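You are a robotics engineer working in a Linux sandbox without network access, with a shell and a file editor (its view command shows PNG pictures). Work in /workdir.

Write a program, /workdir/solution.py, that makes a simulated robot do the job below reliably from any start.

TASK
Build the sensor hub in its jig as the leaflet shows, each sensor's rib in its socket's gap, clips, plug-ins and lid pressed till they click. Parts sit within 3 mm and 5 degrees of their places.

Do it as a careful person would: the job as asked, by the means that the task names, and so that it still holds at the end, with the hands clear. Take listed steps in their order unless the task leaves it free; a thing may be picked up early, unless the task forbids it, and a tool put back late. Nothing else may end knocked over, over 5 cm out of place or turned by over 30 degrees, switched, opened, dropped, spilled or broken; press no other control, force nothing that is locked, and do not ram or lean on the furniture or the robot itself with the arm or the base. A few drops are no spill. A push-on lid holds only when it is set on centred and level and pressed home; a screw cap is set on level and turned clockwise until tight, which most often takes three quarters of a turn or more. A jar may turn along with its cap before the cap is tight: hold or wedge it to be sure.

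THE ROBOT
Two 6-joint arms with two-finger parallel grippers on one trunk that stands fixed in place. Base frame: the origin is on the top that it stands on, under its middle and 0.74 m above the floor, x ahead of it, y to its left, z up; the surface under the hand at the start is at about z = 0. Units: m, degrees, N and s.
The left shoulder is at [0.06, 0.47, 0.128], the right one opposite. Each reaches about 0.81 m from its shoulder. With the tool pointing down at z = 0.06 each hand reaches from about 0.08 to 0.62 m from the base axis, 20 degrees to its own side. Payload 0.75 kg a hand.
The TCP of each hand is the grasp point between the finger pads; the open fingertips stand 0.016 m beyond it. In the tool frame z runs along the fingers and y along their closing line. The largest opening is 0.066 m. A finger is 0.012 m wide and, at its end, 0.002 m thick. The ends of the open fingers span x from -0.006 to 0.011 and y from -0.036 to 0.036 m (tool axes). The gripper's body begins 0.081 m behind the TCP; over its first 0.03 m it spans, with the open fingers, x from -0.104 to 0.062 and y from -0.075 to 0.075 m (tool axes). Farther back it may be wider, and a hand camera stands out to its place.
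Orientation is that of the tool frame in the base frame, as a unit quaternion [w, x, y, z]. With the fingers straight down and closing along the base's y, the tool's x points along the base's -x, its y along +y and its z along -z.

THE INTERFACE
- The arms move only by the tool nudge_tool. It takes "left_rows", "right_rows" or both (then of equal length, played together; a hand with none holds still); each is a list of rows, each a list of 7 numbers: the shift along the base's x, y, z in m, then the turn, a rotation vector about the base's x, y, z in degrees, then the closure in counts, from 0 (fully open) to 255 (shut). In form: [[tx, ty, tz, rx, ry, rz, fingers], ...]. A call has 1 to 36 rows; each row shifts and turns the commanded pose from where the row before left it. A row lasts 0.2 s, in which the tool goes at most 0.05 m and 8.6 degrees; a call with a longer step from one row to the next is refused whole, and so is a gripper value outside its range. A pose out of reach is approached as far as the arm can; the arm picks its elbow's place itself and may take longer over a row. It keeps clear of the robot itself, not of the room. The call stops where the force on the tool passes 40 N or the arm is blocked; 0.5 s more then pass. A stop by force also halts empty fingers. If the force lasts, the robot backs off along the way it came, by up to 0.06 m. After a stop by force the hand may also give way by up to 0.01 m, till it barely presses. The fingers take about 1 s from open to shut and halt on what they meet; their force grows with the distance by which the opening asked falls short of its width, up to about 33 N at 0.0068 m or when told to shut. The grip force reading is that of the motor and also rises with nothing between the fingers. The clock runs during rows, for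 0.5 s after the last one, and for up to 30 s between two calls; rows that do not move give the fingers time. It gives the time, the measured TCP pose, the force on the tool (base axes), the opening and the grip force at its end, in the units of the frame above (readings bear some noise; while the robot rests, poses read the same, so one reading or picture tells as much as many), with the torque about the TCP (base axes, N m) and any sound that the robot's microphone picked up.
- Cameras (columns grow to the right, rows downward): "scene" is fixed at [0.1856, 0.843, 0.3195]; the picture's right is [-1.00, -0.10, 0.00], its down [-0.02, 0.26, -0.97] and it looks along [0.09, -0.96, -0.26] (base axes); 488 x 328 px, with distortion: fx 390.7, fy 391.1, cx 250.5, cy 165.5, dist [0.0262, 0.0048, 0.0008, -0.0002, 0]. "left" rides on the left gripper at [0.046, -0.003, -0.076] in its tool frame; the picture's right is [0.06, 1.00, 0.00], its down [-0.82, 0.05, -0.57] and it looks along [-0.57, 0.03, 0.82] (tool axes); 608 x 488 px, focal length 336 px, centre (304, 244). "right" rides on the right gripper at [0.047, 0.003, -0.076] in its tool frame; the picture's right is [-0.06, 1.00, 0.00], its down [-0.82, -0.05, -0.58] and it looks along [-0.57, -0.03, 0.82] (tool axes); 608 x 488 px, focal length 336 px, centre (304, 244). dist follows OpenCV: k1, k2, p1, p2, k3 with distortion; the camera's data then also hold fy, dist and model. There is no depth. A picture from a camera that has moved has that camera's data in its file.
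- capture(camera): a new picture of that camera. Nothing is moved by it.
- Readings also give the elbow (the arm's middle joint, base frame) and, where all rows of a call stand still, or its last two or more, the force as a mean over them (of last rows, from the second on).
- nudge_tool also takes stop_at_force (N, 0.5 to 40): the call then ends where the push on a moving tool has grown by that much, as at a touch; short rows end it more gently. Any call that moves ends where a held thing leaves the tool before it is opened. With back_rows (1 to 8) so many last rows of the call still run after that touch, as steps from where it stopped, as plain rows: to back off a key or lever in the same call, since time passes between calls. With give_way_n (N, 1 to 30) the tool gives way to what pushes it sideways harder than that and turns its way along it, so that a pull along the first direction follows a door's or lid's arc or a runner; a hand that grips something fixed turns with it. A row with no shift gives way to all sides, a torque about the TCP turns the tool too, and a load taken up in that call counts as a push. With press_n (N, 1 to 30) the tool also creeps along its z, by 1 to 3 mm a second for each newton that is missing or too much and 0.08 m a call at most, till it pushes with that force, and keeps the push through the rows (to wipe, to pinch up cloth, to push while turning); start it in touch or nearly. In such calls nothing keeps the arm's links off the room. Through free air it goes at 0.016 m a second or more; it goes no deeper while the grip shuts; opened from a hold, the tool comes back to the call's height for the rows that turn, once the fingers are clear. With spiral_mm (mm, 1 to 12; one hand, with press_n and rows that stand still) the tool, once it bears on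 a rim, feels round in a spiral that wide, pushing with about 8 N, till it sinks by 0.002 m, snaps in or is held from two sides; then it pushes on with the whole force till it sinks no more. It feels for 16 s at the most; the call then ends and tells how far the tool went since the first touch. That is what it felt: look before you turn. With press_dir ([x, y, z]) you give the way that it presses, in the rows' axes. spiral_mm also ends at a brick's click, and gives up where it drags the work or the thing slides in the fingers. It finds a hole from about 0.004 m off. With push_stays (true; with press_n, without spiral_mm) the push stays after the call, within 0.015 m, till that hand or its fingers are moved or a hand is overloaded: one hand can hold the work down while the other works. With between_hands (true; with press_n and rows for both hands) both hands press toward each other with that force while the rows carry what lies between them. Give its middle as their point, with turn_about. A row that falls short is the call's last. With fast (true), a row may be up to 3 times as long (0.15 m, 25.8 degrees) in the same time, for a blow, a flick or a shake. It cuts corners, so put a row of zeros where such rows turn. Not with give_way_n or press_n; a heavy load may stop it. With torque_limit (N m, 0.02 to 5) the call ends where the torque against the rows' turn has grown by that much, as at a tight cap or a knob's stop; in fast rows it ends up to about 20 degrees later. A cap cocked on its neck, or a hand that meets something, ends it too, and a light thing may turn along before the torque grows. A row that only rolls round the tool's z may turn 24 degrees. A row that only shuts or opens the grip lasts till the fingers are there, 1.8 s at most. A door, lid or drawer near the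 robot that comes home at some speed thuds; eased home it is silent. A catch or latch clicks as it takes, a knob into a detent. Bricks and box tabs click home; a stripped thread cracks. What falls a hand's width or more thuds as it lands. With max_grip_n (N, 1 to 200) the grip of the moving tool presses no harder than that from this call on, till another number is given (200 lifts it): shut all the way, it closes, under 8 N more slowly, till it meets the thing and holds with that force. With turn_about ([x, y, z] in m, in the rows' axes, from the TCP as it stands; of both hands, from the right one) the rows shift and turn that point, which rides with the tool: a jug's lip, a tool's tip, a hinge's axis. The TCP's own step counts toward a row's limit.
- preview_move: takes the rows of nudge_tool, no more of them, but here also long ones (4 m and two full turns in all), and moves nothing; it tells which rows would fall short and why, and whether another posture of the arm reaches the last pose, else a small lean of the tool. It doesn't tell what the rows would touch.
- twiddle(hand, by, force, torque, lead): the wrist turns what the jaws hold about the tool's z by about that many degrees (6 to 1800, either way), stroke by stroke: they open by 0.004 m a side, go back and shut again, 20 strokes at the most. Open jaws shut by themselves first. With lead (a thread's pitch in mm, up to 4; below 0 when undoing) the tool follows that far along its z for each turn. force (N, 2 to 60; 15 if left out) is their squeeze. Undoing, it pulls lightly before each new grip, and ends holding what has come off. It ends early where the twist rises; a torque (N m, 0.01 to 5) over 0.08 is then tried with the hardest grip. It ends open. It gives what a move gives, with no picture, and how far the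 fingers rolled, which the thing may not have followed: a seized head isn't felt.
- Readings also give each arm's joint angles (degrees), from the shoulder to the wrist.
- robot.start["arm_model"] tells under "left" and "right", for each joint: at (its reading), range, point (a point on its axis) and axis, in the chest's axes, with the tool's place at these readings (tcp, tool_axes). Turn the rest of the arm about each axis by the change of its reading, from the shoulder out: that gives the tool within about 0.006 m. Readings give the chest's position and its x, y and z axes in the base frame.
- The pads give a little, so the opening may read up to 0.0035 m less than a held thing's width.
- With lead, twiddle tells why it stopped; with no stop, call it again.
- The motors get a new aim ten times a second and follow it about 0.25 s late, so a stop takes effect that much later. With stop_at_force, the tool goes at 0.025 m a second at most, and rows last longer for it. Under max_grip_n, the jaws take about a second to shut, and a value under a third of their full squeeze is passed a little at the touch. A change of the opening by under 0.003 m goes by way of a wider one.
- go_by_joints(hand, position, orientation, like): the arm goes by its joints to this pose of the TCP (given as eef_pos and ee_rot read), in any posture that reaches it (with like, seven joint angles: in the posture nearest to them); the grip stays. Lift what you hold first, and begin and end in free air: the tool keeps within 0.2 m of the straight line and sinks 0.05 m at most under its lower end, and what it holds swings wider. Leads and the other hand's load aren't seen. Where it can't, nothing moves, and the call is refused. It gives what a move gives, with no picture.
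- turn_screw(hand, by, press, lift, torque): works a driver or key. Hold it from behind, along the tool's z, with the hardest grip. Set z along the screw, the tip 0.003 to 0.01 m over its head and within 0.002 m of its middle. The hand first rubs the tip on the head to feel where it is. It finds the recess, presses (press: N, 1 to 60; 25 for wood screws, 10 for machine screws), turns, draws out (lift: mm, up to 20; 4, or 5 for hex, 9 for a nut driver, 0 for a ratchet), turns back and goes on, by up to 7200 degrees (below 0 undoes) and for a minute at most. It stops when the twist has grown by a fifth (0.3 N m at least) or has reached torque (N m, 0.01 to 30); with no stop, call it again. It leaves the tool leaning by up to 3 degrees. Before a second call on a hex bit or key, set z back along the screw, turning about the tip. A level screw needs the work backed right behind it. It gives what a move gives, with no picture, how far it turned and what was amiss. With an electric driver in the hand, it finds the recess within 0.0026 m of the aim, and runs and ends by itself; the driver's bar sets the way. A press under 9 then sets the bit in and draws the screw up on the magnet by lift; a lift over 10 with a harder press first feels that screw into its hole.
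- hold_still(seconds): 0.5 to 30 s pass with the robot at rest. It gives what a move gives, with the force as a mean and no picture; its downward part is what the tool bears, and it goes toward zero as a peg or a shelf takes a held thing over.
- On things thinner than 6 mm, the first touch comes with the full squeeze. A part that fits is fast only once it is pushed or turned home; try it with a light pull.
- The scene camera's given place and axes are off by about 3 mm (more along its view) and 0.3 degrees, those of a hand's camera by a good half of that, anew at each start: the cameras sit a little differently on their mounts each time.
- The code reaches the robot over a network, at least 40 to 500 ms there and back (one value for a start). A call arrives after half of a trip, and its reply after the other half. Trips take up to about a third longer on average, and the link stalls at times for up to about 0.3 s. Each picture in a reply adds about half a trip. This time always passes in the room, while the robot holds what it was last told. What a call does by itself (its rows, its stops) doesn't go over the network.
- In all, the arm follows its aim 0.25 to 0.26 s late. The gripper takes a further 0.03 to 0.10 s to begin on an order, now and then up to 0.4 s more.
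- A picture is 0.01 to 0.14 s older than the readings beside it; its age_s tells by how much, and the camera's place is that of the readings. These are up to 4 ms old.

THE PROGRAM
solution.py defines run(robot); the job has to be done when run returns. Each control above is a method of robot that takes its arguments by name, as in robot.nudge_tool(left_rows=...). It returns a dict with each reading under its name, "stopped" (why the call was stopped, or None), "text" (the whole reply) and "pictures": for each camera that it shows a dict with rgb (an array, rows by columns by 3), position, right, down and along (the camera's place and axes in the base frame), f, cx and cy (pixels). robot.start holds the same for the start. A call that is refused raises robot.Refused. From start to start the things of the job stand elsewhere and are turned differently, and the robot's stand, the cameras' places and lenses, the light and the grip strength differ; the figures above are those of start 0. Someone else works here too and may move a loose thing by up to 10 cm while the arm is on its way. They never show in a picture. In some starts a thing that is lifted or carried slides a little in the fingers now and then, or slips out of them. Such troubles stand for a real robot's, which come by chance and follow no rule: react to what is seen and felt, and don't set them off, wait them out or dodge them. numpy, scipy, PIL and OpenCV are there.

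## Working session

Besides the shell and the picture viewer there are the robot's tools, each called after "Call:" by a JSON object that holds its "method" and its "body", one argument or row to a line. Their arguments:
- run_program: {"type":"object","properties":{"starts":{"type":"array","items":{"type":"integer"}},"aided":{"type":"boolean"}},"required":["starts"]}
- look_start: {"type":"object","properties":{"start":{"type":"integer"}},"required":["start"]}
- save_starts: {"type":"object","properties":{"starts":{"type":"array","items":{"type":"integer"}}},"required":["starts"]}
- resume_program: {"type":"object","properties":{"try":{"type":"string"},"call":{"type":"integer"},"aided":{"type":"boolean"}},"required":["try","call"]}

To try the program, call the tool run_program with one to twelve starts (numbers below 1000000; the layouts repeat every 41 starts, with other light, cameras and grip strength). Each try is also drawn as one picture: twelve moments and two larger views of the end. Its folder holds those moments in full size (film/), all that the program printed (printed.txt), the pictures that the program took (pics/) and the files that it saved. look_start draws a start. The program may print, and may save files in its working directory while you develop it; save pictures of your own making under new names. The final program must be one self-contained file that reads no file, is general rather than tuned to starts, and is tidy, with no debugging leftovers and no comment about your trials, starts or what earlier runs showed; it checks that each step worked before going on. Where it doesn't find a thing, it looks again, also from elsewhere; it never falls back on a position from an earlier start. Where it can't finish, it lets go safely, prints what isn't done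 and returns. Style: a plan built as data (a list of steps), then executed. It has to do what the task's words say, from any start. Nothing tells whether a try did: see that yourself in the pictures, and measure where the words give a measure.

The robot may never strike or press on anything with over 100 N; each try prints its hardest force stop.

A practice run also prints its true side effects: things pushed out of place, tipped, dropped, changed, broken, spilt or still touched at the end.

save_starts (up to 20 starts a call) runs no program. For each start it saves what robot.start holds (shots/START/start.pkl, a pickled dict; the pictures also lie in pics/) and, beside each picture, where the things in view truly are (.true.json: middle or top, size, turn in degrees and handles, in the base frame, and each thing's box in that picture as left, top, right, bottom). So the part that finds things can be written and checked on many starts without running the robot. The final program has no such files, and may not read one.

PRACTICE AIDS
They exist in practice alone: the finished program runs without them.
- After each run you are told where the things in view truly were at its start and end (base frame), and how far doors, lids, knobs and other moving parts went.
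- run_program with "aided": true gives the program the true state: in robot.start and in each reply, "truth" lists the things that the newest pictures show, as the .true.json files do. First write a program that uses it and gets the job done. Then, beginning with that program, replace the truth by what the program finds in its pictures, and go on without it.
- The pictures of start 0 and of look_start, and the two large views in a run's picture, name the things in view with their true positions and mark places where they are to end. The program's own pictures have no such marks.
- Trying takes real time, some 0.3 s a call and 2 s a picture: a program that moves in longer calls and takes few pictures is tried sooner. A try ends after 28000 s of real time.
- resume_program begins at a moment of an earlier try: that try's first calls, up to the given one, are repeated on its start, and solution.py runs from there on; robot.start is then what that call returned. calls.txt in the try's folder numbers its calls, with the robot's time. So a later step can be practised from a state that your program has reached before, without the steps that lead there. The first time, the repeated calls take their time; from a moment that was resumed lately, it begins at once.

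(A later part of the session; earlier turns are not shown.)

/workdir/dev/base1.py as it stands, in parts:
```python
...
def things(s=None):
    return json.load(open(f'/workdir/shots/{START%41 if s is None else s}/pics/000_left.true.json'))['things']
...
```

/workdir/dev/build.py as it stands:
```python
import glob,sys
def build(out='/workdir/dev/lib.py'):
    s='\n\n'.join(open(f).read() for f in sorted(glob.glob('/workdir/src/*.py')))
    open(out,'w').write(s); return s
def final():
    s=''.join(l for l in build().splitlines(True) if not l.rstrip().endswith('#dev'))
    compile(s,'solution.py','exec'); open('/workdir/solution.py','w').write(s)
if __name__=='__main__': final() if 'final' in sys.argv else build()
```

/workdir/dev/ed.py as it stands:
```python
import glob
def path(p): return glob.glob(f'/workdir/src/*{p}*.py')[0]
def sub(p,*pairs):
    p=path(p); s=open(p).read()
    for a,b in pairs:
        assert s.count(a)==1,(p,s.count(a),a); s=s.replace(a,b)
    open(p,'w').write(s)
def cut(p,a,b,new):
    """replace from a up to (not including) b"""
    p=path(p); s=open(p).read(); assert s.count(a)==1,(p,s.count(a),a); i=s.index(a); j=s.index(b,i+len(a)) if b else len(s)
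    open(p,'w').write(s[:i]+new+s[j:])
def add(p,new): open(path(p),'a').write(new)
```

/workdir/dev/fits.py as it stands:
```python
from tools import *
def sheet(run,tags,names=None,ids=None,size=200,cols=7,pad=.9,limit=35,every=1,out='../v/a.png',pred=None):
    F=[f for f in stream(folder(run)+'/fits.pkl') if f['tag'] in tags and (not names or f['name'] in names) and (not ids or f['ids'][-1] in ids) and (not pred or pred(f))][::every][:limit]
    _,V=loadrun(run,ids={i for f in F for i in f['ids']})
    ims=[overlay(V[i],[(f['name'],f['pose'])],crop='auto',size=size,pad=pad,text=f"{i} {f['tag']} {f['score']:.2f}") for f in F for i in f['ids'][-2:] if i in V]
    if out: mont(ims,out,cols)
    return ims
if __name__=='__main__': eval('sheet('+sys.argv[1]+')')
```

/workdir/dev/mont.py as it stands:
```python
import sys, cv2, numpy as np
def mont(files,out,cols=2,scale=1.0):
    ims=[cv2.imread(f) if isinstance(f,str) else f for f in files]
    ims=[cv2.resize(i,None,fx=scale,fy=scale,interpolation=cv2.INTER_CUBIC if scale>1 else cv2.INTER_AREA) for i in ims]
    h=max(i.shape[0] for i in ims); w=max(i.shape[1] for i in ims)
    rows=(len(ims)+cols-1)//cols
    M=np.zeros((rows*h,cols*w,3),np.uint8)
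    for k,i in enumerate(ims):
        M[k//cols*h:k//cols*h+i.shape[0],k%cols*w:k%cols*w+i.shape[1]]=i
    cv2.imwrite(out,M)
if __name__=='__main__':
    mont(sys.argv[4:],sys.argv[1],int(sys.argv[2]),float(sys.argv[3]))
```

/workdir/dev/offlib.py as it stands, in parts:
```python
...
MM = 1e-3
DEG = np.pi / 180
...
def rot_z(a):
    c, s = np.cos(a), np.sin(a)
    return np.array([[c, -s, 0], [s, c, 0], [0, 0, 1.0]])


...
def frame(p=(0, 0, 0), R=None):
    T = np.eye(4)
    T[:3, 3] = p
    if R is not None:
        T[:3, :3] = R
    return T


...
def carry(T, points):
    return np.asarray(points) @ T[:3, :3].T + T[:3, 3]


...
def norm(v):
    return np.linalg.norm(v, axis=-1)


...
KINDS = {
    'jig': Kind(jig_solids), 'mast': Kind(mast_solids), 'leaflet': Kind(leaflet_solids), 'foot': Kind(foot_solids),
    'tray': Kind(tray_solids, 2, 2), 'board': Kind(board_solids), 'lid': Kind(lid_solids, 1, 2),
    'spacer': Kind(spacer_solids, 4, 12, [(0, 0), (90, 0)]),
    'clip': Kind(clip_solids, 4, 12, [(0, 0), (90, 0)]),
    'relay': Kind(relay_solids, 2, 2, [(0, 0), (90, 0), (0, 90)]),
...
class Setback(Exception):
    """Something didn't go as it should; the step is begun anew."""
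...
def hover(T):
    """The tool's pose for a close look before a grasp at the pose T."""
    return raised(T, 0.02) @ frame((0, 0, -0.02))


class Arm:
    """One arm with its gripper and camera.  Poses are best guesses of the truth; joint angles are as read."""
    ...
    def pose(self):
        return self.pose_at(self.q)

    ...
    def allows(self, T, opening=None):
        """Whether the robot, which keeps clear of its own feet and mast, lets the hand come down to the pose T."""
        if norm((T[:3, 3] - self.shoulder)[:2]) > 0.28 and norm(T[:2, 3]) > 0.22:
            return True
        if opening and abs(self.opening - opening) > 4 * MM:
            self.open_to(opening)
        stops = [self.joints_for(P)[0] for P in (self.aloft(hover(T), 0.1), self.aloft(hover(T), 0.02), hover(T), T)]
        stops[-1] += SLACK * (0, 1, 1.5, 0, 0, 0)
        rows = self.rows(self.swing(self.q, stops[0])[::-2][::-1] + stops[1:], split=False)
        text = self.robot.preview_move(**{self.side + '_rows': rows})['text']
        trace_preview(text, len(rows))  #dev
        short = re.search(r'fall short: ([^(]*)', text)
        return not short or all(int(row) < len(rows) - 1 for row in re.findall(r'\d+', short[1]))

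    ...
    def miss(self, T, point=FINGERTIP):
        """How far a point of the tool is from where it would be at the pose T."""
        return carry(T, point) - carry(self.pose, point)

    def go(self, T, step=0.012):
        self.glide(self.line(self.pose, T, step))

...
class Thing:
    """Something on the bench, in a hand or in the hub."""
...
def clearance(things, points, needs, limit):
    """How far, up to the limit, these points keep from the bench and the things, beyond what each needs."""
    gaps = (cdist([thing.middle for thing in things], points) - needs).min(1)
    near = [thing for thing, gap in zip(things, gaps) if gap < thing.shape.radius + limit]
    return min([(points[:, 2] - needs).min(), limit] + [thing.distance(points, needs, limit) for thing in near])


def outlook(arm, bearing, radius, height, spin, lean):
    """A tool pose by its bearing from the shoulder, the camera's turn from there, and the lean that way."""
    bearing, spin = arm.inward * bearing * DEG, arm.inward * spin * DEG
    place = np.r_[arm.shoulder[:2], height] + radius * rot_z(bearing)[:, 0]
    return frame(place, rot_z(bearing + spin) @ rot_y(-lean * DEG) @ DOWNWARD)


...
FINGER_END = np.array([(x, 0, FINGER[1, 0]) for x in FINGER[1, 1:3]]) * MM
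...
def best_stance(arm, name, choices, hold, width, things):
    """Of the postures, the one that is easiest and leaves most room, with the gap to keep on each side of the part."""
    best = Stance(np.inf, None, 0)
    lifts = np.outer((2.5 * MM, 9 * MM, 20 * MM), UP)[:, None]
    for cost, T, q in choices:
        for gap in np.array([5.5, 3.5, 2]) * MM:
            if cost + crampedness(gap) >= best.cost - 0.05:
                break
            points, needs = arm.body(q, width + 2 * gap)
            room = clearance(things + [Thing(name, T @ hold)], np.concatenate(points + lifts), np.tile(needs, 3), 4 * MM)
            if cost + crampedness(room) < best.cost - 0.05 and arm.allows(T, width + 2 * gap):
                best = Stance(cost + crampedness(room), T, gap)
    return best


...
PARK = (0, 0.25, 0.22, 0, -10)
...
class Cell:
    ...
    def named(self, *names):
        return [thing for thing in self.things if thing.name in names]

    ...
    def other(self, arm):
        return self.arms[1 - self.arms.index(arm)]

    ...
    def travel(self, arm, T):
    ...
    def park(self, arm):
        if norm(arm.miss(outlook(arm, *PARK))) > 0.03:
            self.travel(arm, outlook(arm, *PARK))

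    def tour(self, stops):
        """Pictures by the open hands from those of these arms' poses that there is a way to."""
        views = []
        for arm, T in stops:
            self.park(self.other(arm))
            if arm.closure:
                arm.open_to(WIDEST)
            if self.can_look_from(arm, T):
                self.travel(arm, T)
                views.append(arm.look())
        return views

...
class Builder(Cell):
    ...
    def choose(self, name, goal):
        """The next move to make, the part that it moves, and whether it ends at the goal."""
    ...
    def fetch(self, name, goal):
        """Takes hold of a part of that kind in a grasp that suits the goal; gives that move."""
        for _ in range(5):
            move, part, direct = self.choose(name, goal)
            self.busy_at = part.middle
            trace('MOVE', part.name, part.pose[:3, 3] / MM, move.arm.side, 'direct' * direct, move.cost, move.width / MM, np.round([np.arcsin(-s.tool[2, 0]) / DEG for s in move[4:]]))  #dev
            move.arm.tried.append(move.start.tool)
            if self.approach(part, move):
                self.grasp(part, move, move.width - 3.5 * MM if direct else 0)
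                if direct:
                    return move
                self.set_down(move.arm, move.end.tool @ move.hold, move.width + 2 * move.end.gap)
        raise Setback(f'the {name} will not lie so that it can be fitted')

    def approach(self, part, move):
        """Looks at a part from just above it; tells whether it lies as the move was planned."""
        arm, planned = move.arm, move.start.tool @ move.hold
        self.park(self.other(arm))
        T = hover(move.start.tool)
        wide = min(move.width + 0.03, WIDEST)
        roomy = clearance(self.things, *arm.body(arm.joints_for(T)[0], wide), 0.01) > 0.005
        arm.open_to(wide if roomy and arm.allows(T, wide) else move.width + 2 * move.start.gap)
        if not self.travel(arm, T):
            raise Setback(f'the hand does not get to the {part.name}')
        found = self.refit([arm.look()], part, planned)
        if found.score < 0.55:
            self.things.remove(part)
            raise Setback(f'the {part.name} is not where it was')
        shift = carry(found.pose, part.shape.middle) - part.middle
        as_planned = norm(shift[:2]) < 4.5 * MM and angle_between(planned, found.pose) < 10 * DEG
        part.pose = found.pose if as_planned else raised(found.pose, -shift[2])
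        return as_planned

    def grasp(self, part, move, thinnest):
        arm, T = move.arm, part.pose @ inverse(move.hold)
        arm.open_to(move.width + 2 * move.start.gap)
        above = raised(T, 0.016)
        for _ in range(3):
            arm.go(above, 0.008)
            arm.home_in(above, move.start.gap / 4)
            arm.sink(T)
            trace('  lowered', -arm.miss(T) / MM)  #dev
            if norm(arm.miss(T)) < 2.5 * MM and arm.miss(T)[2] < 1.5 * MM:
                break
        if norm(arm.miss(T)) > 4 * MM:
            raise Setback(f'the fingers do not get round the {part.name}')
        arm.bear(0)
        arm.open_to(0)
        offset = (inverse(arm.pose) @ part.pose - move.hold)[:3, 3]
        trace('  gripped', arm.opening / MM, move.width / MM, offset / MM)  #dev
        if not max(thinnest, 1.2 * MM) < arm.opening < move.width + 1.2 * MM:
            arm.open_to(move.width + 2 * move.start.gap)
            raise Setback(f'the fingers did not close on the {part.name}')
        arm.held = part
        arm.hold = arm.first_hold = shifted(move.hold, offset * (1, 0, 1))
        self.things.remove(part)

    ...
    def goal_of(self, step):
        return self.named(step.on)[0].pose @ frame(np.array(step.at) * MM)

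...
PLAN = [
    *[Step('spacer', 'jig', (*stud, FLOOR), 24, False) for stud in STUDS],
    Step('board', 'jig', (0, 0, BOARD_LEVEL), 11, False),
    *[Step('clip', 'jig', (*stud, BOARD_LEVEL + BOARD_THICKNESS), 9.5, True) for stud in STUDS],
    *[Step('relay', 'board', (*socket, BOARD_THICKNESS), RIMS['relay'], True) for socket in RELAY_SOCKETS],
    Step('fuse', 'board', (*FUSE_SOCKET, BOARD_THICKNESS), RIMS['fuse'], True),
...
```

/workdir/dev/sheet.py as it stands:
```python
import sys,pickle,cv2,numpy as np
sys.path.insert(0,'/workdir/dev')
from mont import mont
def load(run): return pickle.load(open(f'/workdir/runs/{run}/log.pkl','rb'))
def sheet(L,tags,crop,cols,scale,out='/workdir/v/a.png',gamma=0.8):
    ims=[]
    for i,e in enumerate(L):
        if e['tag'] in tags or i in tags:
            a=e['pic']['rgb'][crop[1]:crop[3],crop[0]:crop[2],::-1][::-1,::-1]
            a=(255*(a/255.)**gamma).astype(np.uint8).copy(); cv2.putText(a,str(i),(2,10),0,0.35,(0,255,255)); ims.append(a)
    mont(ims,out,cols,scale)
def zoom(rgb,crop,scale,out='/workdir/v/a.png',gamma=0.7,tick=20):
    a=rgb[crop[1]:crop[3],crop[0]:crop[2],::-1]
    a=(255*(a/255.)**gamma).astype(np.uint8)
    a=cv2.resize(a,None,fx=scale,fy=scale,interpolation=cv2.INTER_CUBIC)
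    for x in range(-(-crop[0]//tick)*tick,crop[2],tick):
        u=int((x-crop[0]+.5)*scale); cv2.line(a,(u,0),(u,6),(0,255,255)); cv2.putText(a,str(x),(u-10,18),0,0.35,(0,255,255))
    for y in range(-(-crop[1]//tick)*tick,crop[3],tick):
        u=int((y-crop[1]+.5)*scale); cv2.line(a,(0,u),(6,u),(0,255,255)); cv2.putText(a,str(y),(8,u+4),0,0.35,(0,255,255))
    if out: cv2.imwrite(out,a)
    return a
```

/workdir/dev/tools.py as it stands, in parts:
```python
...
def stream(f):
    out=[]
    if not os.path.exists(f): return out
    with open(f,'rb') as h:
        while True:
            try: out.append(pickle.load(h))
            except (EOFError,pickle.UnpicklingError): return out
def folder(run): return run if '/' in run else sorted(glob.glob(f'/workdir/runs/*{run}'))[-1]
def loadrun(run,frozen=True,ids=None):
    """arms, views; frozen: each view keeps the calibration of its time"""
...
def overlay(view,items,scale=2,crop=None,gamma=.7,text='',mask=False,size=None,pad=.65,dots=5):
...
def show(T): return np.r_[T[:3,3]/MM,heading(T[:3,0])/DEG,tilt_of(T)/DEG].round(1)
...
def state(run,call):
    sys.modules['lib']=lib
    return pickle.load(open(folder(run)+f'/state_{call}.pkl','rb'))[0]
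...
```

```bash
cd /workdir; cat runs/020_start102/states.txt | cut -c1-50; grep MOVE runs/020_start102/log.txt | cut -c1-100; grep preview runs/020_start102/log.txt | sed 's/.*preview [0-9]* //; s/[0-9]\+/N/g' | cut -c1-100 | sort | uniq -c | sort -rn | head
```

```text
75 213.2 Step(part='spacer', on='jig', at=(-56, -3
202 347.3 Step(part='spacer', on='jig', at=(-56, 3
248 394.7 Step(part='spacer', on='jig', at=(46, -3
340 454.2 Step(part='spacer', on='jig', at=(56, 36
419 547.6 Step(part='board', on='jig', at=(0, 0, 2
445 598.5 Step(part='clip', on='jig', at=(-56, -36
476 640.1 Step(part='clip', on='jig', at=(-56, 36,
506 682.2 Step(part='clip', on='jig', at=(46, -36,
539 730.0 Step(part='clip', on='jig', at=(56, 36, 
618 820.6 Step(part='relay', on='board', at=(-30, 
649 876.4 Step(part='relay', on='board', at=(30, 3
682 929.0 Step(part='fuse', on='board', at=(18, -3
940 1149.7 Step(part='block', on='board', at=(-20,
963 1191.2 Step(part='sensor', on='board', at=(-39
1011 1268.9 Step(part='sensor', on='board', at=(-1
1208 1429.9 Step(part='sensor', on='board', at=(13
2724 2433.3 Step(part='sensor', on='board', at=(39
3581 3010.2 Step(part='lid', on='jig', at=(0, 0, 1
3611 3058.3 end
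MOVE spacer [457.51 327.79   0.03] left direct 0.766 12.7 [0. 0.]
MOVE spacer [424.65 248.7    0.03] left direct 0.776 12.7 [0. 0.]
MOVE spacer [ 28.17 100.11   0.03] left direct 0.877 12.7 [0. 0.]
MOVE spacer [270.69 404.61   3.94] left direct 2.02 12.7 [-0.  0.]
MOVE board [375.25 128.51   0.04] left direct 0.373 16 [ 0. -0.]
MOVE clip [350.86 247.22   0.03] left direct 0.759 13 [ 0. -0.]
MOVE clip [169.81 282.99   3.78] left direct 0.786 13 [-0. -0.]
MOVE clip [198.74 396.65   3.93] left direct 1.02 13 [-10. -10.]
MOVE clip [-24.34 354.51   0.03] left direct 1.8 13 [-20. -20.]
MOVE relay [ -22.47 -149.29    0.  ] right direct 0.542 15 [10. 10.]
MOVE relay [  15.46 -183.27    0.  ] right direct 0.316 15 [-0.  0.]
MOVE fuse [ 246.37 -107.03    1.82] right  11.4 19 [2. 2.]
MOVE fuse [ 397.3  -465.35    1.82] right direct 7.31 19 [ 48. -40.]
MOVE block [ 353.08 -299.81    0.  ] right direct 0.506 25 [ 0. -0.]
MOVE sensor [402.68  19.08   0.  ] left direct 1.07 20 [-0.  0.]
MOVE sensor [  90.8  -144.82    0.  ] left direct 3.91 10 [20. 20.]
MOVE sensor [ 26.93 -92.11   0.  ] left  10.3 20 [50. 50.]
MOVE sensor [443.27 375.87   0.  ] left direct 1.47 10 [-0. -0.]
MOVE sensor [ 155.23 -324.46    4.01] right direct 9.28 10 [50. 50.]
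MOVE lid [ 355.05 -146.51    0.06] right direct 0.319 34.3 [-0.  0.]
    686  row N, N, N, N, N (row N: the arm would meet the other arm; short by N.N m and N.N degrees; no clea
    670 every row is in reach
    279  row N, N, N, N (row N: the arm would meet the other arm; short by N.N m and N.N degrees; no clear p
    214  row N, N, N, N, N, N (row N: the arm would meet the other arm; short by N.N m and N.N degrees; no c
     59  row N, N, N, N (row N: the arm would meet the other arm; short by N.N m and N.N degrees; another po
     44  row N, N, N, N, N (row N: the arm would meet the other arm; short by N.N m and N.N degrees; another
     39  row N, N, N (row N: the arm would meet the other arm; short by N.N m and N.N degrees; no clear post
     27  row N, N, N (row N: the arm would meet the other arm; short by N.N m and N.N degrees; another postu
     17  row N, N, N, N, N, N, N (row N: the arm would meet the other arm; short by N.N m and N.N degrees; n
     13  row N, N, N, N, N, N, N, N, N (row N: the arm would meet the robot's body; short by N.N m and N.N d
```

```bash
cd /workdir/dev; python3 - <<'E'
from fits import *
b=state('020_start104',212); _,V=loadrun('020_start104',ids=[46])
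f=[f for f in stream(folder('020_start104')+'/fits.pkl') if f['ids']==[46]][0]
tr=min(b.named('tray'),key=lambda t:-t.pose[1,3])
mont([overlay(V[46],[('spacer',f['pose']),('tray',tr.pose)],crop='auto',size=600,pad=2),overlay(V[46],[],scale=1.22)],'../v/a.png',2)
print([[t for t in e['truth'] if 'spacer' in t['name']] for e in stream(folder('020_start104')+'/views.pkl') if e['id']==46])
E
```

```text
[[{'name': 'white spacer', 'centre': [0.206, 0.244, 0.011], 'size': [0.013, 0.012, 0.013], 'yaw': 127.0, 'tilt': 0, 'foot_top_z': [0.004, 0.017]}, {'name': 'white spacer', 'centre': [0.26, 0.056, 0.021], 'size': [0.013, 0.012, 0.013], 'yaw': -133.0, 'tilt': 0, 'foot_top_z': [0.014, 0.027]}, {'name': 'white spacer', 'centre': [0.26, -0.047, 0.021], 'size': [0.013, 0.012, 0.013], 'yaw': -108.0, 'tilt': 0, 'foot_top_z': [0.014, 0.027]}, {'name': 'spacer tray', 'centre': [0.267, 0.283, 0.005], 'size': [0.23, 0.14, 0.01], 'yaw': -92.0, 'tilt': 0, 'foot_top_z': [0.0, 0.01]}]]
```

View /workdir/v/a.png

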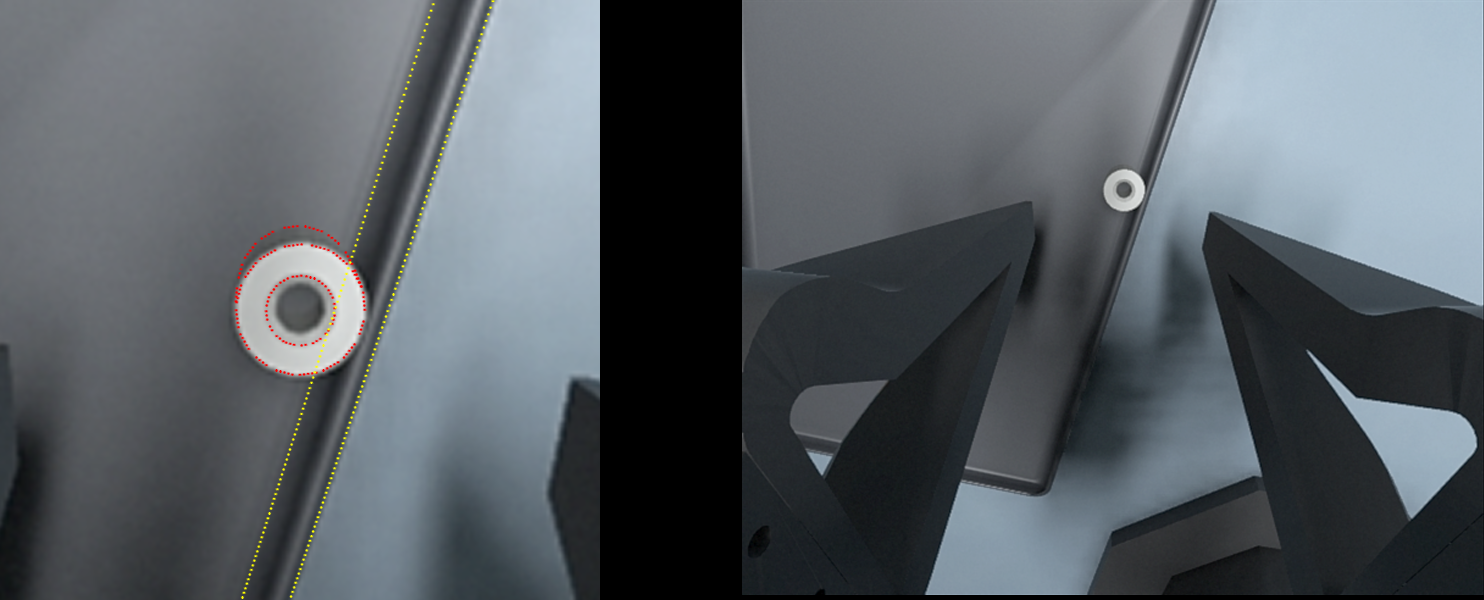

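```bash
cd /workdir/dev; python3 - <<'E'
from ed import *
sub('65',("""            room = clearance(things + [Thing(name, T @ hold)], np.concatenate(points + lifts), np.tile(needs, 3), 4 * MM)
""","""            swept = [tip + (0, side * (width / 2 + y), 0) for tip in FINGER_END for side in (-1, 1) for y in np.arange(MM, gap, MM)]
            room = min(clearance(things + [Thing(name, T @ hold)], np.concatenate(points + lifts), np.tile(needs, 3), 4 * MM),
                       clearance(things, carry(T, swept) + lifts[0], 0, 3 * MM) * 4 / 3)
"""))
sub('40',('''        """Whether the robot, which keeps clear of its own feet and mast, lets the hand come down to the pose T."""''',
'''        """Whether the robot, which keeps clear of its own feet and mast, lets the hand come down to the pose T.

        The other arm doesn't count, as it can be moved away.
        """'''),
("        return not short or all(","        return not short or 'the other arm' in text or all("))
sub('80',("""            if self.approach(part, move):
                self.grasp(part, move, move.width - 3.5 * MM if direct else 0)
                if direct:""","""            if self.approach(part, move) and self.grasp(part, move, move.width - 3.5 * MM if direct else 0):
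                if direct:"""),
("        for _ in range(5):\n            move, part, direct","        for _ in range(7):\n            move, part, direct"),
("""        self.park(self.other(arm))
        T = hover""","""        if self.park(self.other(arm)) and not all(arm.allows(s.tool, move.width + 2 * s.gap) for s in (move.start, move.end)):
            return False
        T = hover"""),
("""    def grasp(self, part, move, thinnest):
""","""    def grasp(self, part, move, thinnest):
        \"\"\"Shuts the fingers on a part, and tells so.  A faceted part that they catch by its edges is let go for another try.\"\"\"
"""),
("""            raise Setback(f'the fingers did not close on the {part.name}')
""","""            if not on_edges:
                raise Setback(f'the fingers did not close on the {part.name}')
            part.pose = part.pose @ frame(R=rot_z(7.5 * DEG))
            arm.go(hover(T), 0.008)
            return False
"""),
("""        if not max(thinnest, 1.2 * MM) < arm.opening < move.width + 1.2 * MM:
""","""        if not max(thinnest, 1.2 * MM) < arm.opening < move.width + 1.2 * MM:
            on_edges = KINDS[part.name].turns > 2 and 0 < arm.opening - move.width < 3 * MM
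"""),
("""        self.things.remove(part)

    def carry_to""","""        self.things.remove(part)
        return True

    def carry_to"""))
sub('70',("""        if norm(arm.miss(outlook(arm, *PARK))) > 0.03:
            self.travel(arm, outlook(arm, *PARK))
""","""        \"\"\"Takes an arm out of the other's way; tells whether it had to move.\"\"\"
        return norm(arm.miss(outlook(arm, *PARK))) > 0.03 and self.travel(arm, outlook(arm, *PARK))
"""))
E
cat > t.py <<'E'
from tools import *
b=state('020_start104',212); Arm.allows=lambda *a:True
st=PLAN[3]; t0=time.time()
m,p,d=b.choose('spacer',b.goal_of(st)); print(m.cost,m.start.cost,m.start.gap,show(m.start.tool),d,time.time()-t0)
E
python3 t.py; cd ..; python3 dev/build.py
```

```text
2.8368505772503902 1.4431810948028088 0.0035 [ 209.9  244.6   23.2 -168.5  160. ] True 0.570030689239502
```

Call:
{"method": "run_program", "body": {
  "starts": [106,107,108,112,113,114,115,116,118,119,121,122],
  "aided": true
}}

```text
start 106: the program ran to its end; ended at 1021 s after 622 calls; force stops 0; side effects: none; picture: runs/021_start106/film.png
truly, at the start (base frame, m): hub board middle [0.445, 0.305, 0.012], turned 11.0 degrees; white spacer middle [0.38, 0.109, 0.007], turned -29.0 degrees; white spacer middle [0.415, 0.179, 0.007], turned -9.0 degrees; white spacer middle [0.371, 0.142, 0.007], turned 130.0 degrees; yellow board clip middle [0.381, 0.498, 0.007], turned 22.0 degrees; yellow board clip middle [0.382, 0.073, 0.007], turned 144.0 degrees; yellow board clip middle [0.374, 0.188, 0.007], turned 176.0 degrees; flex sensor middle [0.307, -0.363, 0.018], turned -147.0 degrees; flex sensor middle [0.076, 0.053, 0.018], turned 115.0 degrees; flex sensor middle [0.051, -0.269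, 0.018], turned 175.0 degrees; blue relay middle [0.226, -0.26, 0.016], turned 138.0 degrees; blue relay middle [0.393, 0.014, 0.012], turned 2.0 degrees; green terminal block middle [0.122, 0.023, 0.01], turned -156.0 degrees; red fuse middle [0.12, -0.25, 0.002], turned -144.0 degrees; hub lid middle [0.387, -0.18, 0.033], turned -90.0 degrees; plug-in tray middle [0.24, -0.215, 0.005], turned -90.0 degrees
truly, at the end (base frame, m): hub board middle [0.245, 0.05, 0.039], turned -90.0 degrees; yellow board clip middle [0.281, -0.006, 0.036], turned 69.0 degrees; yellow board clip middle [0.28, 0.106, 0.036], turned 96.0 degrees; yellow board clip middle [0.208, 0.106, 0.036], turned 161.0 degrees; flex sensor middle [0.244, 0.089, 0.047], turned -89.0 degrees; blue relay middle [0.277, 0.02, 0.041], turned 91.0 degrees; blue relay middle [0.277, 0.08, 0.041], turned 88.0 degrees; green terminal block middle [0.213, 0.07, 0.038], turned -90.0 degrees; hub lid middle [0.245, 0.05, 0.047], turned -90.0 degrees; spacer tray middle [0.24, 0.315, 0.005], turned -90.0 degrees; plug-in tray middle [0.24, -0.215, 0.005], turned -90.0 degrees
The hub is built.

start 107: the program ran to its end; ended at 1108 s after 599 calls; force stops 0; side effects: none; picture: runs/021_start107/film.png
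truly, at the start (base frame, m): hub board middle [0.46, 0.292, 0.012], turned -48.0 degrees; white spacer middle [0.18, 0.233, 0.007], turned 155.0 degrees; white spacer middle [0.152, 0.066, 0.007], turned -119.0 degrees; white spacer middle [0.452, 0.137, 0.007], turned -39.0 degrees; white spacer middle [0.463, -0.045, 0.007], turned 155.0 degrees; yellow board clip middle [0.233, 0.191, 0.011], turned -6.0 degrees; yellow board clip middle [0.262, 0.143, 0.007], turned 73.0 degrees; yellow board clip middle [0.287, 0.189, 0.011], turned 79.0 degrees; yellow board clip middle [0.424, 0.071, 0.007], turned -33.0 degrees; flex sensor middle [0.298, -0.328, 0.022], turned -77.0 degrees; flex sensor middle [0.436, -0.318, 0.018], turned 23.0 degrees; flex sensor middle [0.196, -0.129, 0.018], turned -45.0 degrees; flex sensor middle [0.316, -0.212, 0.022], turned 72.0 degrees; blue relay middle [0.166, -0.022, 0.012], turned 38.0 degrees; blue relay middle [0.24, -0.441, 0.012], turned -60.0 degrees; green terminal block middle [0.149, -0.354, 0.01], turned -125.0 degrees
truly, at the end (base frame, m): hub board middle [0.294, -0.001, 0.039], turned -90.0 degrees; yellow board clip middle [0.331, -0.056, 0.036], turned 75.0 degrees; yellow board clip middle [0.259, 0.056, 0.036], turned 65.0 degrees; yellow board clip middle [0.331, 0.056, 0.036], turned -67.0 degrees; flex sensor middle [0.293, 0.038, 0.047], turned -90.0 degrees; flex sensor middle [0.293, -0.04, 0.047], turned -90.0 degrees; blue relay middle [0.326, 0.029, 0.042], turned 91.0 degrees; hub lid middle [0.295, 0.0, 0.047], turned 90.0 degrees; spacer tray middle [0.29, 0.266, 0.005], turned -90.0 degrees; plug-in tray middle [0.29, -0.265, 0.005], turned -90.0 degrees
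The hub is built.

start 108: the program ran to its end; ended at 1077 s after 776 calls; force stops 0; side effects: none; picture: runs/021_start108/film.png
truly, at the start (base frame, m): hub board middle [0.472, 0.154, 0.012], turned 72.0 degrees; white spacer middle [0.183, -0.007, 0.007], turned 175.0 degrees; white spacer middle [0.461, 0.468, 0.007], turned 35.0 degrees; white spacer middle [0.322, 0.481, 0.007], turned -92.0 degrees; yellow board clip middle [0.384, 0.292, 0.007], turned -124.0 degrees; yellow board clip middle [0.334, 0.205, 0.007], turned 114.0 degrees; yellow board clip middle [0.184, 0.179, 0.007], turned 89.0 degrees; yellow board clip middle [0.402, 0.394, 0.007], turned -4.0 degrees; flex sensor middle [0.379, -0.209, 0.018], turned 81.0 degrees; flex sensor middle [0.171, 0.12, 0.018], turned -37.0 degrees; flex sensor middle [0.443, -0.318, 0.018], turned 174.0 degrees; blue relay middle [0.379, -0.39, 0.012], turned -78.0 degrees; blue relay middle [0.41, -0.042, 0.012], turned 68.0 degrees; green terminal block middle [0.271, -0.284, 0.014], turned 167.0 degrees; red fuse middle [0.346, -0.35, 0.009], turned -134.0 degrees; hub lid middle [0.477, -0.181, 0.033], turned -80.0 degrees
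truly, at the end (base frame, m): hub board middle [0.295, 0.05, 0.039], turned -90.0 degrees; flex sensor middle [0.294, 0.037, 0.047], turned -90.0 degrees; flex sensor middle [0.294, 0.063, 0.047], turned -90.0 degrees; flex sensor middle [0.294, 0.011, 0.047], turned -90.0 degrees; blue relay middle [0.327, 0.02, 0.041], turned 91.0 degrees; blue relay middle [0.327, 0.08, 0.041], turned 91.0 degrees; green terminal block middle [0.263, 0.07, 0.038], turned -90.0 degrees; red fuse middle [0.263, 0.032, 0.038], turned 89.0 degrees; hub lid middle [0.296, 0.05, 0.047], turned -90.0 degrees; spacer tray middle [0.277, 0.359, 0.005], turned -92.0 degrees; plug-in tray middle [0.29, -0.215, 0.005], turned -90.0 degrees
The hub is built.

start 112: the program ran to its end; ended at 1229 s after 625 calls; force stops 0; side effects: none; picture: runs/021_start112/film.png
truly, at the start (base frame, m): hub board middle [0.507, 0.268, 0.012], turned -167.0 degrees; white spacer middle [0.18, 0.181, 0.007], turned -39.0 degrees; white spacer middle [0.335, 0.362, 0.011], turned -74.0 degrees; white spacer middle [0.399, 0.325, 0.007], turned -20.0 degrees; white spacer middle [0.426, 0.068, 0.007], turned 97.0 degrees; yellow board clip middle [0.367, 0.266, 0.007], turned -72.0 degrees; yellow board clip middle [0.431, 0.107, 0.007], turned 144.0 degrees; yellow board clip middle [0.192, -0.059, 0.007], turned -170.0 degrees; flex sensor middle [0.288, -0.368, 0.022], turned 172.0 degrees; flex sensor middle [0.448, -0.161, 0.018], turned 69.0 degrees; flex sensor middle [0.293, -0.26, 0.022], turned -26.0 degrees; flex sensor middle [0.338, -0.138, 0.018], turned 84.0 degrees; blue relay middle [0.343, -0.245, 0.016], turned -137.0 degrees; blue relay middle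 [0.438, -0.091, 0.012], turned -144.0 degrees; green terminal block middle [0.432, -0.04, 0.01], turned 53.0 degrees; red fuse middle [0.164, -0.172, 0.002], turned -90.0 degrees
truly, at the end (base frame, m): hub board middle [0.294, -0.001, 0.039], turned -90.0 degrees; yellow board clip middle [0.33, -0.056, 0.036], turned -163.0 degrees; yellow board clip middle [0.258, -0.046, 0.036], turned -134.0 degrees; flex sensor middle [0.293, 0.012, 0.047], turned -91.0 degrees; flex sensor middle [0.293, -0.014, 0.047], turned -90.0 degrees; flex sensor middle [0.293, -0.04, 0.047], turned -90.0 degrees; blue relay middle [0.326, 0.029, 0.041], turned -89.0 degrees; blue relay middle [0.326, -0.031, 0.041], turned -90.0 degrees; green terminal block middle [0.262, 0.019, 0.038], turned 90.0 degrees; red fuse middle [0.262, -0.019, 0.038], turned 90.0 degrees; hub lid middle [0.294, 0.0, 0.047], turned 90.0 degrees; plug-in tray middle [0.29, -0.265, 0.005], turned -90.0 degrees; spacer tray middle [0.289, 0.265, 0.005], turned -90.0 degrees
The hub is built.

start 113: the program ran to its end; ended at 1323 s after 689 calls; force stops 0; side effects: none; picture: runs/021_start113/film.png
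truly, at the start (base frame, m): hub board middle [0.481, 0.243, 0.012], turned -60.0 degrees; white spacer middle [0.322, 0.221, 0.011], turned -16.0 degrees; white spacer middle [0.429, 0.035, 0.007], turned 103.0 degrees; white spacer middle [0.464, 0.005, 0.007], turned -158.0 degrees; white spacer middle [0.271, 0.425, 0.007], turned 160.0 degrees; yellow board clip middle [0.438, 0.388, 0.007], turned 104.0 degrees; yellow board clip middle [0.117, 0.353, 0.007], turned -115.0 degrees; yellow board clip middle [0.178, 0.229, 0.007], turned 152.0 degrees; yellow board clip middle [0.138, 0.294, 0.007], turned 133.0 degrees; flex sensor middle [0.301, -0.238, 0.022], turned 36.0 degrees; flex sensor middle [0.112, -0.182, 0.018], turned -175.0 degrees; flex sensor middle [0.166, -0.335, 0.018], turned 59.0 degrees; flex sensor middle [0.185, -0.049, 0.018], turned -172.0 degrees; blue relay middle [0.324, -0.429, 0.012], turned -27.0 degrees; blue relay middle [0.129, -0.026, 0.012], turned 63.0 degrees; green terminal block middle [0.301, -0.327, 0.014], turned 34.0 degrees
truly, at the end (base frame, m): hub board middle [0.294, -0.001, 0.039], turned -90.0 degrees; yellow board clip middle [0.331, 0.056, 0.036], turned 15.0 degrees; yellow board clip middle [0.331, -0.056, 0.036], turned 51.0 degrees; yellow board clip middle [0.259, 0.056, 0.036], turned 165.0 degrees; yellow board clip middle [0.259, -0.046, 0.036], turned 145.0 degrees; flex sensor middle [0.293, 0.038, 0.047], turned -90.0 degrees; blue relay middle [0.326, -0.031, 0.041], turned 90.0 degrees; blue relay middle [0.326, 0.029, 0.042], turned -91.0 degrees; green terminal block middle [0.262, 0.019, 0.038], turned 90.0 degrees; red fuse middle [0.262, -0.019, 0.038], turned 90.0 degrees;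 hub lid middle [0.295, 0.0, 0.047], turned -90.0 degrees; spacer tray middle [0.29, 0.265, 0.005], turned -90.0 degrees; plug-in tray middle [0.29, -0.265, 0.005], turned -90.0 degrees
The hub is built.

start 114: the program ran to its end; ended at 1100 s after 626 calls; force stops 0; side effects: none; picture: runs/021_start114/film.png
truly, at the start (base frame, m): hub board middle [0.453, 0.064, 0.012], turned 108.0 degrees; white spacer middle [0.18, 0.048, 0.007], turned -29.0 degrees; white spacer middle [0.326, 0.183, 0.011], turned 67.0 degrees; white spacer middle [0.314, 0.297, 0.011], turned 31.0 degrees; yellow board clip middle [0.395, 0.369, 0.007], turned -1.0 degrees; yellow board clip middle [0.464, 0.346, 0.007], turned 98.0 degrees; yellow board clip middle [0.474, 0.209, 0.007], turned -71.0 degrees; yellow board clip middle [0.14, 0.107, 0.007], turned -125.0 degrees; flex sensor middle [0.251, -0.246, 0.022], turned 85.0 degrees; flex sensor middle [0.462, -0.063, 0.018], turned -108.0 degrees; flex sensor middle [0.271, -0.459, 0.018], turned 18.0 degrees; flex sensor middle [0.397, -0.399, 0.018], turned 114.0 degrees; blue relay middle [0.125, -0.026, 0.012], turned 66.0 degrees; blue relay middle [0.109, -0.147, 0.012], turned 127.0 degrees; green terminal block middle [0.348, -0.422, 0.01], turned 43.0 degrees; red fuse middle [0.166, -0.247, 0.002], turned 100.0 degrees
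truly, at the end (base frame, m): hub board middle [0.295, -0.001, 0.039], turned -90.0 degrees; yellow board clip middle [0.331, -0.056, 0.036], turned -90.0 degrees; yellow board clip middle [0.331, 0.056, 0.036], turned -127.0 degrees; yellow board clip middle [0.259, 0.056, 0.036], turned -112.0 degrees; flex sensor middle [0.294, -0.014, 0.047], turned -90.0 degrees; flex sensor middle [0.293, 0.038, 0.047], turned -89.0 degrees; blue relay middle [0.327, 0.029, 0.041], turned 90.0 degrees; blue relay middle [0.327, -0.031, 0.041], turned 91.0 degrees; hub lid middle [0.295, 0.0, 0.047], turned -90.0 degrees; plug-in tray middle [0.29, -0.265, 0.005], turned -90.0 degrees; spacer tray middle [0.29, 0.265, 0.005], turned -90.0 degrees
The hub is built.

start 115: the program ran to its end; ended at 1071 s after 667 calls; force stops 0; side effects: none; picture: runs/021_start115/film.png
truly, at the start (base frame, m): hub board middle [0.475, 0.159, 0.012], turned -109.0 degrees; white spacer middle [0.457, 0.273, 0.007], turned -128.0 degrees; white spacer middle [0.343, 0.201, 0.011], turned 103.0 degrees; white spacer middle [0.485, 0.359, 0.007], turned -92.0 degrees; yellow board clip middle [0.402, 0.264, 0.007], turned -36.0 degrees; yellow board clip middle [0.241, 0.425, 0.007], turned -21.0 degrees; yellow board clip middle [0.422, 0.395, 0.007], turned 3.0 degrees; yellow board clip middle [0.446, 0.04, 0.007], turned 60.0 degrees; flex sensor middle [0.156, 0.057, 0.018], turned 108.0 degrees; flex sensor middle [0.355, -0.412, 0.018], turned -138.0 degrees; flex sensor middle [0.034, -0.183, 0.018], turned -140.0 degrees; blue relay middle [0.418, -0.027, 0.012], turned 93.0 degrees; blue relay middle [0.468, -0.11, 0.012], turned 5.0 degrees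; green terminal block middle [0.32, -0.229, 0.014], turned 152.0 degrees; red fuse middle [0.292, -0.354, 0.006], turned -122.0 degrees; hub lid middle [0.49, -0.241, 0.033], turned -90.0 degrees
truly, at the end (base frame, m): hub board middle [0.295, -0.001, 0.039], turned -90.0 degrees; yellow board clip middle [0.33, 0.056, 0.036], turned -96.0 degrees; yellow board clip middle [0.259, -0.046, 0.036], turned -55.0 degrees; yellow board clip middle [0.258, 0.056, 0.036], turned -47.0 degrees; flex sensor middle [0.293, 0.038, 0.047], turned -90.0 degrees; blue relay middle [0.327, 0.029, 0.041], turned 90.0 degrees; green terminal block middle [0.263, 0.019, 0.038], turned 90.0 degrees; red fuse middle [0.263, -0.019, 0.038], turned 91.0 degrees; hub lid middle [0.294, 0.0, 0.047], turned -90.0 degrees; spacer tray middle [0.29, 0.265, 0.005], turned -90.0 degrees; plug-in tray middle [0.292, -0.256, 0.005], turned -89.0 degrees
Trying again: the spacer is not where it was
The hub is built.

start 116: the program ran to its end; ended at 1073 s after 611 calls; force stops 0; side effects: none; picture: runs/021_start116/film.png
truly, at the start (base frame, m): hub board middle [0.472, 0.113, 0.012], turned 103.0 degrees; white spacer middle [0.412, 0.294, 0.007], turned -11.0 degrees; white spacer middle [0.403, 0.247, 0.007], turned 75.0 degrees; white spacer middle [0.416, -0.001, 0.007], turned -159.0 degrees; yellow board clip middle [0.377, 0.176, 0.007], turned 164.0 degrees; yellow board clip middle [0.181, 0.152, 0.007], turned -166.0 degrees; yellow board clip middle [0.474, 0.231, 0.007], turned -26.0 degrees; yellow board clip middle [0.275, 0.327, 0.011], turned 59.0 degrees; flex sensor middle [0.168, -0.05, 0.018], turned 150.0 degrees; flex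 sensor middle [0.395, -0.201, 0.022], turned -80.0 degrees; flex sensor middle [0.209, -0.219, 0.018], turned -125.0 degrees; blue relay middle [0.122, -0.115, 0.012], turned 105.0 degrees; blue relay middle [0.439, -0.034, 0.012], turned -176.0 degrees; green terminal block middle [0.342, -0.338, 0.014], turned -7.0 degrees; red fuse middle [0.424, -0.072, 0.002], turned -5.0 degrees; hub lid middle [0.54, -0.339, 0.033], turned -101.0 degrees
truly, at the end (base frame, m): hub board middle [0.294, -0.001, 0.039], turned -90.0 degrees; yellow board clip middle [0.259, -0.046, 0.036], turned 130.0 degrees; yellow board clip middle [0.259, 0.056, 0.036], turned -167.0 degrees; yellow board clip middle [0.331, 0.056, 0.036], turned -16.0 degrees; flex sensor middle [0.293, 0.038, 0.047], turned -90.0 degrees; blue relay middle [0.326, 0.029, 0.041], turned 89.0 degrees; green terminal block middle [0.262, 0.019, 0.038], turned 90.0 degrees; red fuse middle [0.262, -0.019, 0.038], turned 90.0 degrees; hub lid middle [0.295, 0.0, 0.047], turned -90.0 degrees; spacer tray middle [0.281, 0.281, 0.005], turned -92.0 degrees; plug-in tray middle [0.347, -0.267, 0.005], turned -85.0 degrees
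The hub is built.

start 118: the program ran to its end; ended at 1150 s after 847 calls; force stops 0; side effects: none; picture: runs/021_start118/film.png
truly, at the start (base frame, m): hub board middle [0.477, 0.132, 0.012], turned -81.0 degrees; white spacer middle [0.14, 0.077, 0.007], turned 167.0 degrees; white spacer middle [0.203, 0.352, 0.011], turned 141.0 degrees; white spacer middle [0.221, 0.457, 0.007], turned 57.0 degrees; white spacer middle [0.421, -0.056, 0.007], turned 49.0 degrees; yellow board clip middle [0.245, 0.167, 0.011], turned -39.0 degrees; yellow board clip middle [0.317, 0.248, 0.011], turned -6.0 degrees; yellow board clip middle [0.124, 0.045, 0.007], turned -39.0 degrees; yellow board clip middle [0.287, 0.239, 0.011], turned 135.0 degrees; flex sensor middle [0.148, -0.074, 0.018], turned 86.0 degrees; flex sensor middle [0.284, -0.215, 0.022], turned 51.0 degrees; flex sensor middle [0.118, -0.019, 0.018], turned 16.0 degrees; blue relay middle [0.36, 0.129, 0.012], turned 5.0 degrees; blue relay middle [0.451, 0.021, 0.012], turned -4.0 degrees; green terminal block middle [0.132, -0.225, 0.01], turned -149.0 degrees; hub lid middle [0.475, -0.19, 0.033], turned -91.0 degrees
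truly, at the end (base frame, m): hub board middle [0.295, 0.0, 0.039], turned -90.0 degrees; yellow board clip middle [0.331, -0.056, 0.036], turned -9.0 degrees; yellow board clip middle [0.259, -0.046, 0.036], turned -99.0 degrees; yellow board clip middle [0.331, 0.056, 0.036], turned -52.0 degrees; yellow board clip middle [0.259, 0.056, 0.036], turned 118.0 degrees; flex sensor middle [0.294, 0.039, 0.047], turned -90.0 degrees; flex sensor middle [0.294, -0.039, 0.047], turned -90.0 degrees; flex sensor middle [0.294, 0.013, 0.047], turned -89.0 degrees; blue relay middle [0.327, 0.03, 0.041], turned -90.0 degrees; blue relay middle [0.327, -0.03, 0.041], turned -91.0 degrees; green terminal block middle [0.263, 0.02, 0.038], turned -90.0 degrees; red fuse middle [0.263, -0.018, 0.038], turned -89.0 degrees; hub lid middle [0.295, 0.0, 0.047], turned -90.0 degrees; spacer tray middle [0.274, 0.277, 0.005], turned -82.0 degrees; plug-in tray middle [0.29, -0.265, 0.005], turned -90.0 degrees
Trying again: the spacer is not where it was
The hub is built.

start 119: the program ran to its end; ended at 1203 s after 959 calls; force stops 0; side effects: none; picture: runs/021_start119/film.png
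truly, at the start (base frame, m): hub board middle [0.393, 0.256, 0.012], turned -85.0 degrees; white spacer middle [0.047, 0.083, 0.007], turned -107.0 degrees; white spacer middle [0.378, 0.117, 0.007], turned -57.0 degrees; white spacer middle [0.438, 0.129, 0.007], turned -115.0 degrees; white spacer middle [0.421, 0.363, 0.007], turned 73.0 degrees; yellow board clip middle [0.216, 0.303, 0.011], turned -127.0 degrees; yellow board clip middle [0.399, 0.077, 0.007], turned -27.0 degrees; yellow board clip middle [0.118, 0.344, 0.007], turned 148.0 degrees; yellow board clip middle [0.092, 0.239, 0.007], turned -1.0 degrees; flex sensor middle [0.128, -0.071, 0.018], turned 164.0 degrees; flex sensor middle [0.193, -0.361, 0.018], turned -78.0 degrees; flex sensor middle [0.195, -0.275, 0.022], turned -57.0 degrees; flex sensor middle [0.201, -0.079, 0.018], turned 34.0 degrees; blue relay middle [0.095, -0.03, 0.012], turned 25.0 degrees; blue relay middle [0.378, -0.042, 0.012], turned 141.0 degrees; green terminal block middle [0.352, -0.122, 0.01], turned -147.0 degrees
truly, at the end (base frame, m): hub board middle [0.245, 0.049, 0.039], turned -90.0 degrees; yellow board clip middle [0.281, 0.106, 0.036], turned 180.0 degrees; yellow board clip middle [0.209, 0.003, 0.036], turned -22.0 degrees; yellow board clip middle [0.281, -0.006, 0.036], turned 114.0 degrees; yellow board clip middle [0.209, 0.105, 0.036], turned 14.0 degrees; flex sensor middle [0.243, 0.088, 0.047], turned -90.0 degrees; flex sensor middle [0.243, 0.01, 0.047], turned -90.0 degrees; flex sensor middle [0.243, 0.036, 0.047], turned -90.0 degrees; flex sensor middle [0.243, 0.062, 0.047], turned -90.0 degrees; blue relay middle [0.276, 0.079, 0.042], turned -89.0 degrees; blue relay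 middle [0.276, 0.019, 0.041], turned 91.0 degrees; green terminal block middle [0.213, 0.069, 0.038], turned -90.0 degrees; red fuse middle [0.213, 0.031, 0.038], turned 90.0 degrees; hub lid middle [0.245, 0.049, 0.047], turned -90.0 degrees; spacer tray middle [0.24, 0.315, 0.005], turned -90.0 degrees; plug-in tray middle [0.24, -0.215, 0.005], turned -90.0 degrees
Trying again: the block is not where it was
The hub is built.

start 121: the program ran to its end; ended at 1126 s after 802 calls; force stops 0; side effects: none; picture: runs/021_start121/film.png
truly, at the start (base frame, m): hub board middle [0.456, 0.285, 0.012], turned 90.0 degrees; white spacer middle [0.411, 0.069, 0.007], turned -160.0 degrees; white spacer middle [0.402, 0.015, 0.007], turned 49.0 degrees; white spacer middle [0.479, 0.073, 0.007], turned -1.0 degrees; yellow board clip middle [0.146, 0.172, 0.007], turned 56.0 degrees; yellow board clip middle [0.147, 0.081, 0.007], turned 10.0 degrees; yellow board clip middle [0.242, 0.388, 0.007], turned 104.0 degrees; yellow board clip middle [0.463, 0.03, 0.007], turned 63.0 degrees; flex sensor middle [0.455, -0.077, 0.018], turned -139.0 degrees; flex sensor middle [0.153, -0.164, 0.018], turned -92.0 degrees; flex sensor middle [0.444, -0.151, 0.018], turned 56.0 degrees; flex sensor middle [0.183, -0.339, 0.018], turned -18.0 degrees; blue relay middle [0.499, 0.002, 0.012], turned -158.0 degrees; blue relay middle [0.439, 0.153, 0.012], turned 30.0 degrees; green terminal block middle [0.111, -0.008, 0.01], turned 122.0 degrees; red fuse middle [0.463, -0.226, 0.002], turned 73.0 degrees
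truly, at the end (base frame, m): hub board middle [0.294, 0.0, 0.039], turned -90.0 degrees; yellow board clip middle [0.258, 0.056, 0.036], turned 68.0 degrees; yellow board clip middle [0.33, 0.056, 0.036], turned 12.0 degrees; yellow board clip middle [0.33, -0.056, 0.036], turned -79.0 degrees; flex sensor middle [0.293, 0.013, 0.047], turned -90.0 degrees; flex sensor middle [0.292, -0.039, 0.047], turned -90.0 degrees; blue relay middle [0.326, -0.03, 0.042], turned -91.0 degrees; blue relay middle [0.326, 0.03, 0.041], turned -91.0 degrees; red fuse middle [0.262, -0.018, 0.038], turned 90.0 degrees; hub lid middle [0.294, 0.0, 0.047], turned 90.0 degrees; plug-in tray middle [0.29, -0.265, 0.005], turned -90.0 degrees; spacer tray middle [0.29, 0.265, 0.005], turned -90.0 degrees
The hub is built.

start 122: the program ran to its end; ended at 1045 s after 593 calls; force stops 0; side effects: none; picture: runs/021_start122/film.png
truly, at the start (base frame, m): hub board middle [0.452, 0.176, 0.012], turned -88.0 degrees; white spacer middle [0.498, 0.024, 0.007], turned -38.0 degrees; white spacer middle [0.164, 0.359, 0.007], turned 103.0 degrees; white spacer middle [0.245, 0.138, 0.007], turned 165.0 degrees; white spacer middle [0.256, 0.344, 0.011], turned 69.0 degrees; yellow board clip middle [0.405, 0.326, 0.007], turned -179.0 degrees; yellow board clip middle [0.316, 0.417, 0.007], turned 73.0 degrees; yellow board clip middle [0.448, -0.011, 0.007], turned -98.0 degrees; yellow board clip middle [0.159, 0.054, 0.007], turned -147.0 degrees; flex sensor middle [0.431, -0.081, 0.018], turned -161.0 degrees; flex sensor middle [0.149, -0.246, 0.018], turned 46.0 degrees; flex sensor middle [0.372, -0.14, 0.018], turned 141.0 degrees; flex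 sensor middle [0.374, -0.254, 0.018], turned 166.0 degrees; blue relay middle [0.246, -0.177, 0.016], turned -132.0 degrees; green terminal block middle [0.435, 0.029, 0.01], turned 86.0 degrees; red fuse middle [0.181, -0.107, 0.002], turned -47.0 degrees
truly, at the end (base frame, m): hub board middle [0.294, 0.0, 0.039], turned -90.0 degrees; yellow board clip middle [0.331, 0.056, 0.036], turned 124.0 degrees; yellow board clip middle [0.259, 0.056, 0.036], turned 27.0 degrees; yellow board clip middle [0.259, -0.046, 0.036], turned -177.0 degrees; flex sensor middle [0.293, -0.039, 0.047], turned -90.0 degrees; blue relay middle [0.326, 0.03, 0.041], turned -89.0 degrees; green terminal block middle [0.262, 0.02, 0.038], turned 90.0 degrees; red fuse middle [0.262, -0.018, 0.038], turned 90.0 degrees; hub lid middle [0.295, 0.0, 0.047], turned -90.0 degrees; plug-in tray middle [0.288, -0.267, 0.005], turned -90.0 degrees; spacer tray middle [0.29, 0.265, 0.005], turned -90.0 degrees
The hub is built.
```

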